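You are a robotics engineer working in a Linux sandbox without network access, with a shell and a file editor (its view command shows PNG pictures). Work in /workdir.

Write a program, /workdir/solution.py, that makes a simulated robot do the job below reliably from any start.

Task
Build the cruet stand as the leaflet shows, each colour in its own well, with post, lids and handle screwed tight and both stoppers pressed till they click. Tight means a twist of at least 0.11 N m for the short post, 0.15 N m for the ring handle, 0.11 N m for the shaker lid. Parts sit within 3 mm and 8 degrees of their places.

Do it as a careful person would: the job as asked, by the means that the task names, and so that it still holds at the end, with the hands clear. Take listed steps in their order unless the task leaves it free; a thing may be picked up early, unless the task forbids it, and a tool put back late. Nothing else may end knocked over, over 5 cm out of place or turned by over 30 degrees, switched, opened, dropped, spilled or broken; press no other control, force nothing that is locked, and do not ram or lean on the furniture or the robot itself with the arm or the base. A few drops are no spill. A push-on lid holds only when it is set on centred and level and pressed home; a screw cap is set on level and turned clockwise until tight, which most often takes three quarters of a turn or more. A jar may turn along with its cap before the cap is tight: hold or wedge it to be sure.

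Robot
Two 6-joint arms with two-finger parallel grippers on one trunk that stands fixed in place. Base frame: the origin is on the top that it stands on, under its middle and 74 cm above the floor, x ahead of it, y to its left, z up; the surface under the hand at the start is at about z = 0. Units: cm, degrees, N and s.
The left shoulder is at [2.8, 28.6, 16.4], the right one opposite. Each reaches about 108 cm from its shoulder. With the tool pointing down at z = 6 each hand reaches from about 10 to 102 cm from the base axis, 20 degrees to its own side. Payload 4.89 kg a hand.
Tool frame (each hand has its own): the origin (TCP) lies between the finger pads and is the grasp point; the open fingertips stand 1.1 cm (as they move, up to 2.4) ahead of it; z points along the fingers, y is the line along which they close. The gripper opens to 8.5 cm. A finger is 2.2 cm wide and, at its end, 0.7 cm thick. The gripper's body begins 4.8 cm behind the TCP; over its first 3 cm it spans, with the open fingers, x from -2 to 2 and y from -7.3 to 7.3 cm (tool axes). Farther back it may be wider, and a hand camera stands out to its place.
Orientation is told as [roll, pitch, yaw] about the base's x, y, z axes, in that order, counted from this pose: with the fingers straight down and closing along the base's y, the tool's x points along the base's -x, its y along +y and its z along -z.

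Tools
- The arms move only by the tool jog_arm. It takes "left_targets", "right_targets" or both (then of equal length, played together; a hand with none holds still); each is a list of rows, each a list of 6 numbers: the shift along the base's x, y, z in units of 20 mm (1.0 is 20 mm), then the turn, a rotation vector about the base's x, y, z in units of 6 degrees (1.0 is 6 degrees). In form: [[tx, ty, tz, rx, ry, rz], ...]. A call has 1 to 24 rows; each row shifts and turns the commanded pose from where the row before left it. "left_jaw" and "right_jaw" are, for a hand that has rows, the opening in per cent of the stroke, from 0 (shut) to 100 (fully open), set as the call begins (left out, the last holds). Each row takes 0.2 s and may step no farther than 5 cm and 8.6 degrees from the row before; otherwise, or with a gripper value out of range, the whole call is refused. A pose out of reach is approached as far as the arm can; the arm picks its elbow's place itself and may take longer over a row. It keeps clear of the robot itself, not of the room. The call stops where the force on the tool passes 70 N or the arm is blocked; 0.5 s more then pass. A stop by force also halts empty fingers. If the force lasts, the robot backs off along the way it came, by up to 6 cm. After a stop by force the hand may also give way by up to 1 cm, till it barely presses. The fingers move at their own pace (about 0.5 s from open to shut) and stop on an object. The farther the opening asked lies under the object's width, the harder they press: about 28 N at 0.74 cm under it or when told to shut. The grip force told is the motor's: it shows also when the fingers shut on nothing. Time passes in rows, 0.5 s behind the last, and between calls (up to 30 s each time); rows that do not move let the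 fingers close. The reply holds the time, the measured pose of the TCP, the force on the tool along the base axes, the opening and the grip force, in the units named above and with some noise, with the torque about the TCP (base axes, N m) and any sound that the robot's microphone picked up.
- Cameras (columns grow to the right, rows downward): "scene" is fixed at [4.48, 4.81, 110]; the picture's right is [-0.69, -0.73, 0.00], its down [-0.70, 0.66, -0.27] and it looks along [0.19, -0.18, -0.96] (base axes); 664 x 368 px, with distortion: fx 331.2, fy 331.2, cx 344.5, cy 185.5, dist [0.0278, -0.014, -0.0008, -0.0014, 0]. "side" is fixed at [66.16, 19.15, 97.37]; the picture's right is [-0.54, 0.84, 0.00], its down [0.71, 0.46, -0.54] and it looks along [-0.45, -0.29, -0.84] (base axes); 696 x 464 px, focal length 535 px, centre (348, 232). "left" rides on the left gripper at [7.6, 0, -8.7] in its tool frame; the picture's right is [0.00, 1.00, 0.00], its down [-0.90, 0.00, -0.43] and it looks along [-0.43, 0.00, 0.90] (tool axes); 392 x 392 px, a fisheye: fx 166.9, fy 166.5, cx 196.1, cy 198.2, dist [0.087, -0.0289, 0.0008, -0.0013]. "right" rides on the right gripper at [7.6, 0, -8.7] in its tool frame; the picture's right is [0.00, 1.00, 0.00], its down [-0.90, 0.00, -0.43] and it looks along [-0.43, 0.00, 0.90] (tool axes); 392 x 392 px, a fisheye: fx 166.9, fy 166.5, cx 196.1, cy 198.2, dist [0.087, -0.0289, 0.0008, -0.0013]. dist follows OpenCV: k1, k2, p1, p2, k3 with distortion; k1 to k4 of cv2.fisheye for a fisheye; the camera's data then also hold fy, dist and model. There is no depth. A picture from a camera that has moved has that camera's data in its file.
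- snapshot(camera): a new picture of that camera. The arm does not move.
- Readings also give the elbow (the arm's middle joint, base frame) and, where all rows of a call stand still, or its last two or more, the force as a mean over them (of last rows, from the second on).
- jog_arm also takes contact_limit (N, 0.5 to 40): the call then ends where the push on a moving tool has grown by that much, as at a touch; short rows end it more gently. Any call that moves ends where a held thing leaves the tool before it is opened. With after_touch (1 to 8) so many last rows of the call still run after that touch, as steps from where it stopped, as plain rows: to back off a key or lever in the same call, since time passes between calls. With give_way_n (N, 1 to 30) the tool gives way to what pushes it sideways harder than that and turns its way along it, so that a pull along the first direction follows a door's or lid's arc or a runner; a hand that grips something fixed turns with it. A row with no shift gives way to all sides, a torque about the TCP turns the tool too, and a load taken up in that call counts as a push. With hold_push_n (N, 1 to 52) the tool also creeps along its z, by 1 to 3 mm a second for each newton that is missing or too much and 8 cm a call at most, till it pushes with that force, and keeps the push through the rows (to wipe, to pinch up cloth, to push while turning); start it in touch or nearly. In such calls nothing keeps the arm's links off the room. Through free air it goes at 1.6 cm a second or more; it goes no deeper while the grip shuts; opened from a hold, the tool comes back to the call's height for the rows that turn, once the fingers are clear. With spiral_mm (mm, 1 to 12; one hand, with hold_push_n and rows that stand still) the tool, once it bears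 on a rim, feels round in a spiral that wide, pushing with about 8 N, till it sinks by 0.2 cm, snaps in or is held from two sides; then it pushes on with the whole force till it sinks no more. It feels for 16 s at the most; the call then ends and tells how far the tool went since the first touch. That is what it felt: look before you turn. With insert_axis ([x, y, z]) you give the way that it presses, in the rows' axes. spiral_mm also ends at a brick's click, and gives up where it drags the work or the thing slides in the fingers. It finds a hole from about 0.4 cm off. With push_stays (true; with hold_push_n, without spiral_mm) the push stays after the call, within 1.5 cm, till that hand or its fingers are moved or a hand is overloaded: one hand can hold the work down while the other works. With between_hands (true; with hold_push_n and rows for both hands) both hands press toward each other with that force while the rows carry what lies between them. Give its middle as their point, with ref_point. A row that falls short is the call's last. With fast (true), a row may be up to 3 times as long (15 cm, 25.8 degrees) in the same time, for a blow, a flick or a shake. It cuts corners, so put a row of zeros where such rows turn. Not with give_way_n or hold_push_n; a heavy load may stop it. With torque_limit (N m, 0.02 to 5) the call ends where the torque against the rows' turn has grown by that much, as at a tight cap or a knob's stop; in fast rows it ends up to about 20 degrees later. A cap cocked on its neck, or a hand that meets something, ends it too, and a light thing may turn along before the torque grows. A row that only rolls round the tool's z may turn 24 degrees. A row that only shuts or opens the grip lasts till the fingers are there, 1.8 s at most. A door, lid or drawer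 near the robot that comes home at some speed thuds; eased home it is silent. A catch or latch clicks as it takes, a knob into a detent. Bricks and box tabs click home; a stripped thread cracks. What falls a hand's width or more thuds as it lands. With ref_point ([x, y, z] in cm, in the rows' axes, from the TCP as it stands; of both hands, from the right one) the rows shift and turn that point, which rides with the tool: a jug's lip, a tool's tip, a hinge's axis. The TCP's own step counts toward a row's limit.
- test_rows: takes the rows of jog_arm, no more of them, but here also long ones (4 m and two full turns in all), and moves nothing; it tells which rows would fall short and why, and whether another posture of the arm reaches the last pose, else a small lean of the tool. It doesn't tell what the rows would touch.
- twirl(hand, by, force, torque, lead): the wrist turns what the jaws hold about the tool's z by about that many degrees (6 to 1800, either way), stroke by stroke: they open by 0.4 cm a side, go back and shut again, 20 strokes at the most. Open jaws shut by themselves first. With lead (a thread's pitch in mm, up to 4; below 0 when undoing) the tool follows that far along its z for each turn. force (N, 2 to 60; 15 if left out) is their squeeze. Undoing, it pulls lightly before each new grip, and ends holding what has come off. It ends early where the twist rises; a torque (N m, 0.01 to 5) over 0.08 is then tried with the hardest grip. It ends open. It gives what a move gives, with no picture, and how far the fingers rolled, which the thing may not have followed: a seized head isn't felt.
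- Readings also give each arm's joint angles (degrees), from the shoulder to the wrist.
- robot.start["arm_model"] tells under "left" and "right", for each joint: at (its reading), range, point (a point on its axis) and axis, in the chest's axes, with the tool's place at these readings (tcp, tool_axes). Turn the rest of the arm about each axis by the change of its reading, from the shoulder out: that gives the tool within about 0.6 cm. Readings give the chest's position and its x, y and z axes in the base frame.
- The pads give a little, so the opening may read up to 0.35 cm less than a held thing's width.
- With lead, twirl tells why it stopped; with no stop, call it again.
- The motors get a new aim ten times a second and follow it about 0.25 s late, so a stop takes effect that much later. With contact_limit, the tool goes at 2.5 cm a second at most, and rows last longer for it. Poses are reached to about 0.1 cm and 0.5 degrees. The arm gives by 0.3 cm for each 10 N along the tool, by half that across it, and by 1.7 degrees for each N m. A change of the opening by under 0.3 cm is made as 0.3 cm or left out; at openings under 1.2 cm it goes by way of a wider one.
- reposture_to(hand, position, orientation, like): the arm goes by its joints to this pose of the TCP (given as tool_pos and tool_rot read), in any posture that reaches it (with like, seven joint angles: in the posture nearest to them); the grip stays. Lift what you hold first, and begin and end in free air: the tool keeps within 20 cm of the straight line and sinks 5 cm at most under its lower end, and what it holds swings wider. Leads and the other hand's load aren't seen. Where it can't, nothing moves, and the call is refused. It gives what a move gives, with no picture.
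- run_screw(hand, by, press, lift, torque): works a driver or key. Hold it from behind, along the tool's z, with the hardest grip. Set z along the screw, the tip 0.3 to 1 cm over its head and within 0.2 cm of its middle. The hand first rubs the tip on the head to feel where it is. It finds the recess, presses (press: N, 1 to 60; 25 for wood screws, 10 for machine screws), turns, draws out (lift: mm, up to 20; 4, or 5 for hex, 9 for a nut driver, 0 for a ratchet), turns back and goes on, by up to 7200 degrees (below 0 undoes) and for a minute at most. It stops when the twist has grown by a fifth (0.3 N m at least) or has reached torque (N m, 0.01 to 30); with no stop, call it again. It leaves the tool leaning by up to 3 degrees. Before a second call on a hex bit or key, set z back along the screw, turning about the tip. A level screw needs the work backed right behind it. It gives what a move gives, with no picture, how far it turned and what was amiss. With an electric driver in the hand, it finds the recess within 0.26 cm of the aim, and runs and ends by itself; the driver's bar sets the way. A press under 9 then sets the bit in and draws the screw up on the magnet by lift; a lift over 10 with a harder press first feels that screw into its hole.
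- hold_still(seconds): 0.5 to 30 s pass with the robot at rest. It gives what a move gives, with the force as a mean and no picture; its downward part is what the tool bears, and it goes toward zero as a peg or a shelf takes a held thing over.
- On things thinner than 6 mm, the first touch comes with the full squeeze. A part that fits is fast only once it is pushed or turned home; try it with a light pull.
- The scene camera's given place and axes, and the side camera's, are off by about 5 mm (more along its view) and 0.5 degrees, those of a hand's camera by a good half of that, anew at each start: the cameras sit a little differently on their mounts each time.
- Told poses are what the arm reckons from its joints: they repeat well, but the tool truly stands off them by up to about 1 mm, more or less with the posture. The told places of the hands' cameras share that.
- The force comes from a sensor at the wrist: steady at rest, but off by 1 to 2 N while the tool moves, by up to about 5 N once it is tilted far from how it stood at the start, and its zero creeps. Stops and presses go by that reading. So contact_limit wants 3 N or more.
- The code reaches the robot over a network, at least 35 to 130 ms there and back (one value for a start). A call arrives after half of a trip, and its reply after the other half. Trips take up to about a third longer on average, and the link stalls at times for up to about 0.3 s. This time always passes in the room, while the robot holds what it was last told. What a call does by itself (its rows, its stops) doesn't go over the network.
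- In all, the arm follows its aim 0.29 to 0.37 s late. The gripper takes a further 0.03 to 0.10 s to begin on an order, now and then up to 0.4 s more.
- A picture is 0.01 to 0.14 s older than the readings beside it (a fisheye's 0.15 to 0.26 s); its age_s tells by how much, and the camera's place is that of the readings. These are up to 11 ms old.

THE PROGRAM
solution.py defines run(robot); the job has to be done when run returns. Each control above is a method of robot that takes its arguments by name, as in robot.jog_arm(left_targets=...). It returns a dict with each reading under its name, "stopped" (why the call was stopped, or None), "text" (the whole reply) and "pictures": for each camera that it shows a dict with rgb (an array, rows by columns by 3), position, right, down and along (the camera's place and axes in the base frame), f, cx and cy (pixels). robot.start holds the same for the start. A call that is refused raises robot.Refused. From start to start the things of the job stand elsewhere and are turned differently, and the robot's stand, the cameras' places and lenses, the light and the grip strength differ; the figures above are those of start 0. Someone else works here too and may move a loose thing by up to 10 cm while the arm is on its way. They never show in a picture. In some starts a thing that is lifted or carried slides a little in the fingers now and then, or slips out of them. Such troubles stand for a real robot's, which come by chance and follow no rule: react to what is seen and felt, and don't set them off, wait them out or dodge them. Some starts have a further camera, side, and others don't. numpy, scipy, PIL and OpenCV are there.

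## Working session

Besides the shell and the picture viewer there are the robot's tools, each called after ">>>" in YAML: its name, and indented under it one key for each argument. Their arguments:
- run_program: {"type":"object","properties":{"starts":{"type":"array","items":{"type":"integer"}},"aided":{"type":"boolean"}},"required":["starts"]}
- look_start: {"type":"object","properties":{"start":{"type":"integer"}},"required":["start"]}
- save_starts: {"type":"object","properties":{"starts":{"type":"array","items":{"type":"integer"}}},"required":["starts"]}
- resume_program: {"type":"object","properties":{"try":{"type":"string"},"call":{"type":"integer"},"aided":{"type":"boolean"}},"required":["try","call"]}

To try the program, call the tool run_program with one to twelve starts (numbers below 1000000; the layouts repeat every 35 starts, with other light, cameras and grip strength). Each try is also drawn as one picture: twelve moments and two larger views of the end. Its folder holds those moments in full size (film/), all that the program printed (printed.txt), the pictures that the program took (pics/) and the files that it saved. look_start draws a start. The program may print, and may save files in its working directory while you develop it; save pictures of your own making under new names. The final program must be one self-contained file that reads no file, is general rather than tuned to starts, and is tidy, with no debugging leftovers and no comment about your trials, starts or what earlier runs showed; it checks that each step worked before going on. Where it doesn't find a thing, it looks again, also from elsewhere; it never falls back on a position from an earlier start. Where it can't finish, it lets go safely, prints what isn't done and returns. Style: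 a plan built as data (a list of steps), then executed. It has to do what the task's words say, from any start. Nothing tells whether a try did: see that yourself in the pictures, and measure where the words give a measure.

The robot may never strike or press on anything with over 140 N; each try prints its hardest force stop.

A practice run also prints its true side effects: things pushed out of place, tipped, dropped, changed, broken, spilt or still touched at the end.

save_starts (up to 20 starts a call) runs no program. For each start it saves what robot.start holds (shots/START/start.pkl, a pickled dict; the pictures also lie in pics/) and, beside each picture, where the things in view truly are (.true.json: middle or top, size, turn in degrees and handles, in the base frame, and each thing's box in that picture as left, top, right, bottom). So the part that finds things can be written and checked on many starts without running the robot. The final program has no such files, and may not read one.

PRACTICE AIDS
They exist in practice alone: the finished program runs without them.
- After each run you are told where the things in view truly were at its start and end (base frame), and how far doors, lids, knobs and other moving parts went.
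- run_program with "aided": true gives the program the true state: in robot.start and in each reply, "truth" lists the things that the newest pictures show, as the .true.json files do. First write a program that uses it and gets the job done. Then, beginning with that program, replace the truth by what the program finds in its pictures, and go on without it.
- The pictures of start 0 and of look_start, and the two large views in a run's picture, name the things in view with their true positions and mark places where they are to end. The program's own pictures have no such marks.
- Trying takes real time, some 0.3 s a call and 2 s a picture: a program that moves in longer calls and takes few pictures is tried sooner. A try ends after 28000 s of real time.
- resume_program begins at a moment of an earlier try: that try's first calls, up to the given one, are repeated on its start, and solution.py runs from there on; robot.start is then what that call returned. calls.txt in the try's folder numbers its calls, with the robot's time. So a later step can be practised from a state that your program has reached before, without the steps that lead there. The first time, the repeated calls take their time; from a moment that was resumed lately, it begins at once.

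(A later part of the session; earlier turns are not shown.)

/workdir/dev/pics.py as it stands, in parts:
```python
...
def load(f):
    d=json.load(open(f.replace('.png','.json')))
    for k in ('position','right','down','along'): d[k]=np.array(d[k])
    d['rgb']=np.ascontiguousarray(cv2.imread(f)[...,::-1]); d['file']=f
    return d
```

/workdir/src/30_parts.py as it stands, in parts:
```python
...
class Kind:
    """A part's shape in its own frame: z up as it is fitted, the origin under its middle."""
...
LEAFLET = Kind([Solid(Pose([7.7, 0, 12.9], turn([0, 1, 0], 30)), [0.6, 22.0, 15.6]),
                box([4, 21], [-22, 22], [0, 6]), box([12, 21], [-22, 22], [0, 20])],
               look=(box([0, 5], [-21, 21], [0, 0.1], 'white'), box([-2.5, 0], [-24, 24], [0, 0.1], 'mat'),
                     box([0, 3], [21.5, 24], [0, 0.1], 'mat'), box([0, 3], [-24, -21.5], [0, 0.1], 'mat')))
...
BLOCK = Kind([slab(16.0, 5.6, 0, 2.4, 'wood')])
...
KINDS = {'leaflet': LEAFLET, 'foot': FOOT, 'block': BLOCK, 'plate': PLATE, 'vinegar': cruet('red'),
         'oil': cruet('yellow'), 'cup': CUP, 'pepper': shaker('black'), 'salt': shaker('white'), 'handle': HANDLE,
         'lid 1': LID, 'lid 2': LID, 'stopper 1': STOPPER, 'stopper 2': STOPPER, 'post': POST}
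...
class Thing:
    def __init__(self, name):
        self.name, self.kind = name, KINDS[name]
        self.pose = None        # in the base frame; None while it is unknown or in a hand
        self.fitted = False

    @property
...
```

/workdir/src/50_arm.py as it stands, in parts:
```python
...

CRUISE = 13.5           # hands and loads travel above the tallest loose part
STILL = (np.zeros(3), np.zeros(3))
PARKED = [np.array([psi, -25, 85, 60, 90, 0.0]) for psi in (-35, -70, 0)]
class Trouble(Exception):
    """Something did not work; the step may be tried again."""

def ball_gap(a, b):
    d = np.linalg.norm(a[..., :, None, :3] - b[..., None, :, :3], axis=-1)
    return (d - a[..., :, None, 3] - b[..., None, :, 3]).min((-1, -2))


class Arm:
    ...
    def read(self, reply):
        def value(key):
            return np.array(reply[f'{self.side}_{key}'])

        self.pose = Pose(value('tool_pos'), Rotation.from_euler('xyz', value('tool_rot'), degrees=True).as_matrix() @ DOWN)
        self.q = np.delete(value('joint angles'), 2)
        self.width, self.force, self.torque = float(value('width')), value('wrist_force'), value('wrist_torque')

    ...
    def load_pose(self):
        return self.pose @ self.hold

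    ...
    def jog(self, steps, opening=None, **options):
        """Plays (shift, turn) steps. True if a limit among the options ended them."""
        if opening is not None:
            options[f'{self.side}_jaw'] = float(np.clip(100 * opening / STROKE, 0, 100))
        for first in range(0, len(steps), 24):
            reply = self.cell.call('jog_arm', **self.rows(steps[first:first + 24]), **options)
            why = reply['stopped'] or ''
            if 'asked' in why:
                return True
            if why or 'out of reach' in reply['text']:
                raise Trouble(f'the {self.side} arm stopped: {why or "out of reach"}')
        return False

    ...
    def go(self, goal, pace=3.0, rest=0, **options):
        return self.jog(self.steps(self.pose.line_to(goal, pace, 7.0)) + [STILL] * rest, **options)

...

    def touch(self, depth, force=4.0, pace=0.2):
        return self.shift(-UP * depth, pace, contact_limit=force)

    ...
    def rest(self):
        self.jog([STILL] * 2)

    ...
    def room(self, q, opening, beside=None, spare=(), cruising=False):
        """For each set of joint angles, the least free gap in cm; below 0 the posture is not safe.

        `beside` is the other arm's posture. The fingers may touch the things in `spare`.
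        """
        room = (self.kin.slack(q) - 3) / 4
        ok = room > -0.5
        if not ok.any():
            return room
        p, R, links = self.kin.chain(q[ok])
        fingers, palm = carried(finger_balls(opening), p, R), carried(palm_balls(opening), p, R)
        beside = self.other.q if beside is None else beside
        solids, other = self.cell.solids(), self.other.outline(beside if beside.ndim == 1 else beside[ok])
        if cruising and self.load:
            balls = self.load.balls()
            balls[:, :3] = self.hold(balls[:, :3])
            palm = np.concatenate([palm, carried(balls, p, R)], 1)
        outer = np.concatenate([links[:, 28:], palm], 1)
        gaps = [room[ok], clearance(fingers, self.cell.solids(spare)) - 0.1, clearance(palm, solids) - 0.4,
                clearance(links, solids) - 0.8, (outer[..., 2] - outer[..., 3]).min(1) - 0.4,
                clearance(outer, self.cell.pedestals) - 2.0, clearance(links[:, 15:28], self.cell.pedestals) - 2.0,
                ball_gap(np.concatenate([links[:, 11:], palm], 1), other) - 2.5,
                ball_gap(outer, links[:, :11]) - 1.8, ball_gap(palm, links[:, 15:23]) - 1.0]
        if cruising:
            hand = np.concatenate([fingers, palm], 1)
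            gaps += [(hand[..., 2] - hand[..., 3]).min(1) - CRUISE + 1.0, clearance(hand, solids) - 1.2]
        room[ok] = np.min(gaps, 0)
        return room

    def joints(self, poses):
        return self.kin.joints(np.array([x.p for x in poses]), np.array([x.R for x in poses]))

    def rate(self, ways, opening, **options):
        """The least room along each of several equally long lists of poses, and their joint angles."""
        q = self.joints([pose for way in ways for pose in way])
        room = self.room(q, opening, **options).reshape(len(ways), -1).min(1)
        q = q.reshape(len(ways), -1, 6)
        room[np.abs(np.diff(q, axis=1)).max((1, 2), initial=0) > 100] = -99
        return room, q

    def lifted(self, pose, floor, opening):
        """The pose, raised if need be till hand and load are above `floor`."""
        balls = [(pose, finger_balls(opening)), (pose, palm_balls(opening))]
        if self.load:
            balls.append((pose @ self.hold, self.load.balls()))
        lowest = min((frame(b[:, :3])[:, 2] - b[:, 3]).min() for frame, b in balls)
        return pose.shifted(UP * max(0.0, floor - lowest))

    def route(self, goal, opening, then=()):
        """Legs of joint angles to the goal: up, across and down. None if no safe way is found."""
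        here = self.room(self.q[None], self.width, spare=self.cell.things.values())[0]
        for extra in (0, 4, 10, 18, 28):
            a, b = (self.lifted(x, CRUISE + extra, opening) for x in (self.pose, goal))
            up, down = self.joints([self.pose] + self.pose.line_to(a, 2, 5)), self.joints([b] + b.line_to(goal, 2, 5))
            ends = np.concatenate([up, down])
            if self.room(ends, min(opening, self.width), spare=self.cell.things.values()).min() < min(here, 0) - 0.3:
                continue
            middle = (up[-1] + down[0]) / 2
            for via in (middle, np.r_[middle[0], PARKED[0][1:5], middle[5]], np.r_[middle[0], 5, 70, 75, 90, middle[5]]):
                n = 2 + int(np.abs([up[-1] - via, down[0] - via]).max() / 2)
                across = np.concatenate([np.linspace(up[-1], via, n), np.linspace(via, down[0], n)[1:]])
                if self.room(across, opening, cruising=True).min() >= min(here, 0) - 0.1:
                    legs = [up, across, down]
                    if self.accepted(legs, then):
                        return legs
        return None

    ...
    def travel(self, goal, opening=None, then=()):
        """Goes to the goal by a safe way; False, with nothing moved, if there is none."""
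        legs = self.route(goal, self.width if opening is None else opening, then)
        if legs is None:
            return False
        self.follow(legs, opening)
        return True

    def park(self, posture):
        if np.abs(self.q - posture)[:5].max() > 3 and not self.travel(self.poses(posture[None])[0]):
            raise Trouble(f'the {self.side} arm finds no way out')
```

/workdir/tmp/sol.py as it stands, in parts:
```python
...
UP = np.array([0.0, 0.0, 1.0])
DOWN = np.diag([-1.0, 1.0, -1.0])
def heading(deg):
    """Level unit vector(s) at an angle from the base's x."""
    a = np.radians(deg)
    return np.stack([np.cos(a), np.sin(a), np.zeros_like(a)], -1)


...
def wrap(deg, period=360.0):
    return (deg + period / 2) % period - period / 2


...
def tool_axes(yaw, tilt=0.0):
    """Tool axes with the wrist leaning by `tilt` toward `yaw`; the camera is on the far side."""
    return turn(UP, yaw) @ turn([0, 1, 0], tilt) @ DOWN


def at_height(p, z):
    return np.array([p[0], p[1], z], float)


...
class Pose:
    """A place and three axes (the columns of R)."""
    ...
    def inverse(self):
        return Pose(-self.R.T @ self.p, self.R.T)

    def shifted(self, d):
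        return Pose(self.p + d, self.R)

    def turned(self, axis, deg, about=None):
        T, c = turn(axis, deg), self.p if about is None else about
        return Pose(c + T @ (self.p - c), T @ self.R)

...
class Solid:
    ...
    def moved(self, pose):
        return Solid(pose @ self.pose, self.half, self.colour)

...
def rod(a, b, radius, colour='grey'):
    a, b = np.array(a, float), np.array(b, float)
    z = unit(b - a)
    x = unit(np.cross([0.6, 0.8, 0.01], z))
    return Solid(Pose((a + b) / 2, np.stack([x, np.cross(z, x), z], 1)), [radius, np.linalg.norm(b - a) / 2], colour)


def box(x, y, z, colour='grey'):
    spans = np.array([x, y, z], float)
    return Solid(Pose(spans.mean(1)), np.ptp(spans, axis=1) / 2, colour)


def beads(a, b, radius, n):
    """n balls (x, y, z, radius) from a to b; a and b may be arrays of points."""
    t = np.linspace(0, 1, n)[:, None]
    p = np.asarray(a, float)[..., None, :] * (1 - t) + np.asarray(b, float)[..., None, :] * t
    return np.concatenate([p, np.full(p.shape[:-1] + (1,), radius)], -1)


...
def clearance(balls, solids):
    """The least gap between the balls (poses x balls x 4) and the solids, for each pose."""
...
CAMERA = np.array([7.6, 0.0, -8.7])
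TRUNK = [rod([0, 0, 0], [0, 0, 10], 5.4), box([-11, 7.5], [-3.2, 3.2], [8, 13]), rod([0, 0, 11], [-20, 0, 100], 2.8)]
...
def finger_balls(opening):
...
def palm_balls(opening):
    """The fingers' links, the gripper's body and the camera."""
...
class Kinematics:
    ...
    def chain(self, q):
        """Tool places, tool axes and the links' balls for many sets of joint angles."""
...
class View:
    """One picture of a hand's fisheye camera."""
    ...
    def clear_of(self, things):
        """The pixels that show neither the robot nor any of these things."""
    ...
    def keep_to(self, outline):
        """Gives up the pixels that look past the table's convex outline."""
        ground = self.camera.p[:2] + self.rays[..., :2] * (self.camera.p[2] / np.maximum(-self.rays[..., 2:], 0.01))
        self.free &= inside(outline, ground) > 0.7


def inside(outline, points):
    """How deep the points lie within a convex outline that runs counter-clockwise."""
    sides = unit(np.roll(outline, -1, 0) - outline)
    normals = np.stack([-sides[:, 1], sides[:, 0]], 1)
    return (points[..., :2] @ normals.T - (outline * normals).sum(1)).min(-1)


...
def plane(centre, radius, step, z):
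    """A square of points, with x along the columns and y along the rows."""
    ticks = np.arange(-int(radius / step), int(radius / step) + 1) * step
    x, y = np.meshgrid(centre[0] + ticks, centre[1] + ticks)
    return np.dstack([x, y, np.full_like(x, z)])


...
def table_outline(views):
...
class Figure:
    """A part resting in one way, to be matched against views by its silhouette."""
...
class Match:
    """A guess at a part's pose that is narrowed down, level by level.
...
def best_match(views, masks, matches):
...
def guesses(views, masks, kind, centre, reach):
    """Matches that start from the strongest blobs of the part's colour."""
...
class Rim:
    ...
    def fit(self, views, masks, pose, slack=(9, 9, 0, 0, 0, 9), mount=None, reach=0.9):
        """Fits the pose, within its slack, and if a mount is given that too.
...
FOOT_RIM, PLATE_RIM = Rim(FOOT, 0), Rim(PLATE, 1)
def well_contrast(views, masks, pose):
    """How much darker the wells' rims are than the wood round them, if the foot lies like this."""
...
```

```bash
cd /workdir && python3 - <<'P'
import re
def sub(f,a,b,n=1):
    t=open(f).read(); assert t.count(a)>=1,(f,a); open(f,'w').write(t.replace(a,b) if n==0 else t.replace(a,b,n))
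A='src/50_arm.py'
sub(A,"CRUISE = 13.5           # hands and loads travel above the tallest loose part\n","LINK_GAP = 2.6          # kept between the arm's links and the things\n")
sub(A,"clearance(links, solids) - 0.8, (outer[..., 2] - outer[..., 3]).min(1) - 0.4,",
      "clearance(links, solids) - LINK_GAP, lowest(palm) - 0.4, lowest(links[:, 28:]) - 2.0,")
sub(A,"gaps += [(hand[..., 2] - hand[..., 3]).min(1) - CRUISE + 1.0, clearance(hand, solids) - 1.2]",
      "gaps += [lowest(hand) - self.cell.cruise + 1.0, clearance(hand, solids) - 1.2]")
sub(A,"def ball_gap(a, b):","def lowest(balls):\n    return (balls[..., 2] - balls[..., 3]).min(-1)\n\n\ndef ball_gap(a, b):")
sub(A,"""        lowest = min((frame(b[:, :3])[:, 2] - b[:, 3]).min() for frame, b in balls)
        return pose.shifted(UP * max(0.0, floor - lowest))
""","""        low = min((frame(b[:, :3])[:, 2] - b[:, 3]).min() for frame, b in balls)
        return pose.shifted(UP * max(0.0, floor - low))

    def rise(self, extra=0.0):
        self.go(self.lifted(self.pose, self.cell.cruise + extra, self.width))
""")
sub(A,"self.lifted(x, CRUISE + extra, opening)","self.lifted(x, self.cell.cruise + extra, opening)")
sub(A,"""            why = reply['stopped'] or ''
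""","""            why = reply['stopped'] or ''
            if self.load and self.width < self.load.kind.width / 2:
                part, part.last = self.load, self.load_pose.p
                self.load = self.hold = None
                raise Trouble(f'the {part.name} has slipped out of the fingers')
""")
sub(A,"def touch(self, depth, force=4.0, pace=0.2):","def touch(self, depth, force=4.5, pace=0.2):")
G='src/30_parts.py'
sub(G,"""        self.fitted = False
""","""        self.last = None        # where it was when it went missing
        self.fitted = False     # it is part of the stand
""")
P
cat > src/60_cell.py <<'E'
# ----------------------------------------------------------------------------- the robot in its room

class Cell:
    """The two arms and what is known about the things round them."""

    def __init__(self, robot):
        self.robot = robot
        self.things = {name: Thing(name) for name in KINDS}
        self.foot, self.plate = self.things['foot'], self.things['plate']
        self.foot.fitted = True
        self.arms = [Arm(self, 'left'), Arm(self, 'right')]
        self.arms[0].other, self.arms[1].other = self.arms[::-1]
        self.pedestals = [rod(at_height(a.kin.base, 0), a.kin.base + UP * 6, 7.0) for a in self.arms]
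        self.outline = None     # of the table
        self.wall = max(66.0, max(a.pose.p[0] for a in self.arms) + 9)
        self.cruise = 13.5      # hands and loads travel above the tallest part
        self.heard = ''

    def call(self, name, **arguments):
        reply = getattr(self.robot, name)(**arguments)
        for arm in self.arms:
            arm.read(reply)
        self.heard += reply['text']
        return reply

    @property
    def stand(self):
        return [thing for thing in self.things.values() if thing.fitted]

    @property
    def missing(self):
        return [t for t in self.things.values() if t.pose is None and all(arm.load is not t for arm in self.arms)]

    def move_stand(self, old, new):
        """Takes note that the piece of the stand that was thought to be at `old` is at `new`."""
        change = new @ old.inverse()
        for thing in self.stand:
            thing.pose = change @ thing.pose

    def solids(self, without=()):
        solids = TRUNK + [box([self.wall, self.wall + 10], [-150, 150], [0, 150])]
        if self.things['leaflet'].pose is None:
            solids.append(box([44, self.wall], [-45, 45], [0, 27]))
        return solids + [s for thing in self.things.values() if thing not in without for s in thing.solids()]

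    def from_shoulders(self, points):
        return np.min([np.linalg.norm((points - arm.kin.base)[..., :2], axis=-1) for arm in self.arms], 0)

    def free_spots(self, part, radius, count=8):
        """Bare places on the table near the stand, with room for the fingers all round."""
        spots = plane([36, 0], 50, 2.0, 0).reshape(-1, 3)
        spots = spots[(inside(self.outline, spots) > radius + 5) & (self.from_shoulders(spots) > 25)]
        gap = clearance(beads(spots, spots + UP * 16, radius, 5), self.solids([part]))
        cost = 12 * np.maximum(0, 6.5 - gap) + 4 * np.maximum(0, 28 - self.from_shoulders(spots))
        cost += 3 * np.maximum(0, 24 - np.linalg.norm(spots, axis=1)) + 0.2 * np.abs(spots[:, 1])
        cost += 0.3 * np.linalg.norm(spots - self.foot.pose.p, axis=1)
        chosen = []
        for i in np.argsort(cost):
            if gap[i] > 2.5 and len(chosen) < count and all(np.linalg.norm(spots[i] - c) > 7 for c in chosen):
                chosen.append(spots[i])
        return chosen

    def parkings(self, arm):
        """Postures out of the way that this arm can swing to, the one it is in first."""
        def swings_to(posture):
            q = np.linspace(np.r_[arm.q[0], posture[1:]], posture, 25)
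            gaps = clearance(arm.kin.chain(q)[2][:, :6], self.solids())
            return gaps.min() >= min(LINK_GAP, gaps[0])

        postures = [p for p in PARKED if swings_to(p)] or [np.r_[arm.q[0], PARKED[0][1:]]]
        return sorted(postures, key=lambda p: np.abs(arm.q - p)[:5].max() > 3)

    def choices(self, ways, opening, spare=(), arms=None, bonus=0.0):
        """Yields (arm, the other arm's posture, index) for the safe ones among lists of tool poses, best first."""
        found = []
        for rank in range(len(PARKED)):
            for arm in arms or self.arms:
                for beside in self.parkings(arm.other)[rank:rank + 1]:
                    room, q = arm.rate(ways, opening, beside=beside, spare=spare)
                    score = np.minimum(room, 1.0) + bonus - 0.3 * rank - 0.002 * np.abs(q[:, :, 5]).max(1)
                    score -= 0.004 * np.abs(q[:, 0, 2] - 110) + 0.15 * (np.abs(arm.other.q - beside)[:5].max() > 3)
                    found += [(score[i], arm, beside, i) for i in np.nonzero(room > 0)[0]]
            found.sort(key=lambda c: -c[0])
            while found and (found[0][0] > 0.1 or rank == len(PARKED) - 1):
                yield found.pop(0)[1:]
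E
cat > src/70_eyes.py <<'E'
# ----------------------------------------------------------------------------- looking

YAWS = np.arange(0.0, 360, 15)
LOOKOUTS = ((26, 52), (50, 38), (44, 10), (22, 10), (6, 20))
LARGE = ('leaflet', 'foot', 'block', 'plate', 'vinegar', 'oil')


class Eyes:
    """Finds the things with the hands' cameras and keeps the cell's knowledge of them true."""

    def __init__(self, cell):
        self.cell, self.things = cell, cell.things
        self.mounts = {arm: Pose([0, 0, 0]) for arm in cell.arms}
        self.calibrated = set()
        self.stand_moved = False

    # -- taking pictures

    def shoot(self, arm, hide_load=True):
        arm.rest()
        picture = self.cell.robot.snapshot(camera=arm.side)['pictures'][arm.side]
        balls, solids = [], TRUNK + self.cell.pedestals
        for each in self.cell.arms:
            own = each is arm
            hand = np.concatenate([finger_balls(each.width), palm_balls(each.width)[:-4 if own else None]])
            balls.append(np.c_[each.pose(hand[:, :3]), hand[:, 3] + 0.15])
            balls.append(each.kin.chain(each.q[None])[2][0, :-8 if own else None] + [0, 0, 0, 0.6])
            if each.load and hide_load:
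                solids = solids + [s.moved(each.load_pose) for s in each.load.kind.solids]
        view = View(picture, self.mounts[arm], np.concatenate(balls), solids)
        view.arm = arm
        if self.cell.outline is not None and hide_load:
            view.keep_to(self.cell.outline)
        return view

    def look_from(self, arm, eye):
        """A list with the view down from this place, or an empty one if the arm can't get there."""
        tilts = (0,) if arm.load else (25, 10)
        poses = [Pose(eye - R @ CAMERA, R) for R in (tool_axes(yaw, tilt) for tilt in tilts for yaw in YAWS)]
        room, q = arm.rate([[pose] for pose in poses], arm.width, cruising=True)
        cost = np.abs(q[:, 0] - arm.q).sum(1) + 80 * (np.arange(len(poses)) // len(YAWS))
        for i in [i for i in np.argsort(cost) if room[i] > 0.3][:3]:
            if arm.travel(poses[i]):
                return [self.shoot(arm)]
        return []

    def first_views(self):
        """Views that need no swing of a shoulder, which could sweep over a part not yet seen."""
        views = []
        for arm in self.cell.arms:
            arm.shift(UP * max(1.0, 34 - arm.pose.p[2]))
        for arm in self.cell.arms:
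            swing, mirror = arm.q[0], arm.kin.mirror
            for radius, tilt in ((42, 5), (20, 25)):
                place = arm.kin.base + (heading(swing) * radius + heading(swing + 90) * arm.kin.side) * mirror
                arm.travel(Pose(at_height(place, 33), tool_axes(swing * mirror[1], tilt)))
                views.append(self.shoot(arm))
        return views

    def views_of_table(self, shift=0.0):
        views = []
        for arm in self.cell.arms:
            arm.other.park(self.cell.parkings(arm.other)[0])
            for x, y in LOOKOUTS:
                views += self.look_from(arm, np.array([x + shift, (shift - y) * arm.kin.mirror[1], 41.0]))
        return views

    def views_round(self, place):
        views = []
        for arm in sorted(self.cell.arms, key=lambda a: np.linalg.norm(place - a.kin.base) + 30 * bool(a.load)):
            if len(views) < 2:
                arm.other.park(self.cell.parkings(arm.other)[0])
                for angle in (60, 180, 300):
                    views += self.look_from(arm, at_height(place + heading(angle) * 9, 37))
        return views

    # -- finding things

    def masks(self, views, *shown):
        return [view.clear_of([t for t in self.things.values() if t not in shown]) for view in views]

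    def identify(self, views, things, centre=(35, 0), reach=70):
        """Places these things anew; the one that explains the most of the pictures is placed first."""
        hope, fresh = {}, {}
        for thing in things:
            thing.pose, hope[thing] = None, 1.3 * sum(s.area for s in thing.kind.solids)
        while hope:
            thing = max(hope, key=hope.get)
            if thing not in fresh:
                masks = self.masks(views)
                fresh[thing] = best_match(views, masks, guesses(views, masks, thing.kind, centre, reach))
                hope[thing] = fresh[thing].gain if fresh[thing] else 0
                continue
            if hope.pop(thing) > 1 and fresh[thing].quality > 0.3:
                thing.pose, fresh = fresh[thing].pose, {}

    def match_again(self, views, thing, reach=1.2, swing=15):
        """Matches the thing, or the whole stand if it is the foot, near its recorded pose."""
        group = self.cell.stand if thing is self.cell.foot else [thing]
        solids = [s.moved(thing.pose.inverse()) for member in group for s in member.solids()]
        figure = Figure(Kind(solids) if len(group) > 1 else thing.kind, thing.pose)
        return best_match(views, self.masks(views, *group), [Match(figure, figure.middle, reach, 0, swing)])

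    def survey(self):
        views = self.first_views()
        self.identify(views, [self.things[name] for name in LARGE])
        views += self.views_of_table()
        outline = table_outline(views)
        for view in views:
            view.keep_to(outline)
        self.identify(views, self.things.values())
        if self.cell.foot.pose is None:
            raise Trouble('the foot is not in sight')
        self.cell.outline, self.cell.wall = outline, outline[:, 0].max()
        self.calibrate()
        for view in views:
            view.camera = view.told @ self.mounts[view.arm]
        for thing in self.loose():
            thing.pose = self.match_again(views, thing).pose

    def loose(self):
        return [t for t in self.things.values() if t.pose is not None and not t.fitted and t.kind is not LEAFLET]

    def search(self):
        """Looks for what is missing: round where it was, then over the whole table."""
        if self.stand_moved:
            self.find_stand()
        for thing in self.cell.missing:
            if thing.pose is None and thing.last is not None:
                near = [t for t in self.cell.missing if t.last is not None and np.linalg.norm(t.last - thing.last) < 25]
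                self.identify(self.views_round(thing.last), near, thing.last, 26)
        for shift in (0.0, 5.0):
            if any(thing.kind not in (LEAFLET, BLOCK) for thing in self.cell.missing):
                self.identify(self.views_of_table(shift), self.cell.missing)

    def lose(self, *things):
        for thing in things:
            if thing.fitted:
                self.stand_moved = True
            else:
                thing.last, thing.pose = thing.pose.p, None
        raise Trouble(f'no longer in its place: {", ".join(thing.name for thing in things)}')

    def check(self, arm, place, part=None, view=None):
        """Makes sure that the things round a place are still there. True if the part was among those seen."""
        view, gone, seen = view or self.shoot(arm), [], []
        for thing in self.loose() + [self.cell.foot]:
            middle = thing.pose(UP * thing.kind.height / 2)
            sight = view.camera.p - middle
            if np.linalg.norm((middle - place)[:2]) < 20 and sight[2] > max(0.8 * np.hypot(*sight[:2]), thing.kind.height / 2 + 3):
                match = self.match_again([view], thing)
                if match.quality > 0.3 and match.seen > (0.15 if thing is part else 0.6) and not thing.fitted:
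                    thing.pose = match.pose
                    seen.append(thing)
                elif match.quality < 0.15 and match.seen > 0.5:
                    gone.append(thing)
        if gone:
            self.lose(*gone)
        return part in seen

    def look_over(self, arm, part):
        middle = part.pose(UP * part.kind.height / 2)
        return any(self.check(arm, middle, part, view) for view in self.look_from(arm, at_height(middle, self.cell.cruise + 15)))

    # -- measuring the stand

    def calibrate(self):
        """Finds how each camera sits on its hand, from views of the foot's edges with the wrist turned all round."""
        foot = self.cell.foot
        for arm in [arm for arm in self.cell.arms if arm not in self.calibrated]:
            arm.other.park(self.cell.parkings(arm.other)[0])
            swing, views = arm.joints([Pose(foot.pose.p + UP * 16, DOWN)])[0, 0], []
            for roll, offset in ((-135, [0, 4, 16]), (-45, [5, -4, 20]), (45, [0, -4, 20]), (135, [5, 4, 16])):
                R = tool_axes((np.nan_to_num(swing) - roll) * arm.kin.mirror[1])
                if arm.travel(Pose(foot.pose.p + R @ DOWN @ offset, R)):
                    views.append(self.shoot(arm))
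            if len(views) > 2:
                masks = self.masks(views, foot)
                pose, mount, close = FOOT_RIM.fit(views, masks, foot.pose, mount=self.mounts[arm], reach=1.3)
                if close < 55:
                    self.lose(foot)
                for view in views:
                    view.camera = view.told @ mount
                foot.pose = max(pose, pose.turned(UP, 180), key=lambda p: well_contrast(views, masks, p))
                self.mounts[arm] = mount
                self.calibrated.add(arm)
        if not self.calibrated:
            raise Trouble('no hand gets a close view of the foot')

    def fit_stand(self, views, reach=0.9):
        """Corrects the stand's pose by its uppermost edges. False if the views don't show them there."""
        top, rim = (self.cell.plate, PLATE_RIM) if self.cell.plate.fitted else (self.cell.foot, FOOT_RIM)
        pose, _, close = rim.fit(views, self.masks(views, self.cell.foot, top), top.pose, reach=reach)
        if close > 28:
            self.cell.move_stand(top.pose, pose)
        return close > 28

    def measure_stand(self, arm):
        view = self.shoot(arm)
        if not self.fit_stand([view]):
            self.lose(self.cell.foot)
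        self.check(arm, self.cell.foot.pose.p, view=view)

    def find_stand(self):
        foot = self.cell.foot
        views = self.views_round(foot.pose.p)
        match = self.match_again(views, foot, 13, 50) if views else None
        if not match or match.quality < 0.4:
            raise Trouble('the stand is not in sight')
        self.cell.move_stand(foot.pose, match.pose)
        self.fit_stand(views)
        self.stand_moved = False

    def measure_plate(self, arm):
        """Corrects how the plate is turned in the fingers."""
        view = self.shoot(arm, hide_load=False)
        pose, _, close = PLATE_RIM.fit([view], [view.free], arm.load_pose, slack=(0.1, 0.1, 0.1, 1, 1, 9))
        if close < 40:
            raise Trouble('the plate does not hang as it was taken')
        arm.hold = arm.pose.inverse() @ arm.load_pose.turned(UP, wrap(pose.yaw - arm.load_pose.yaw))
E
```

```text
(no output)
```

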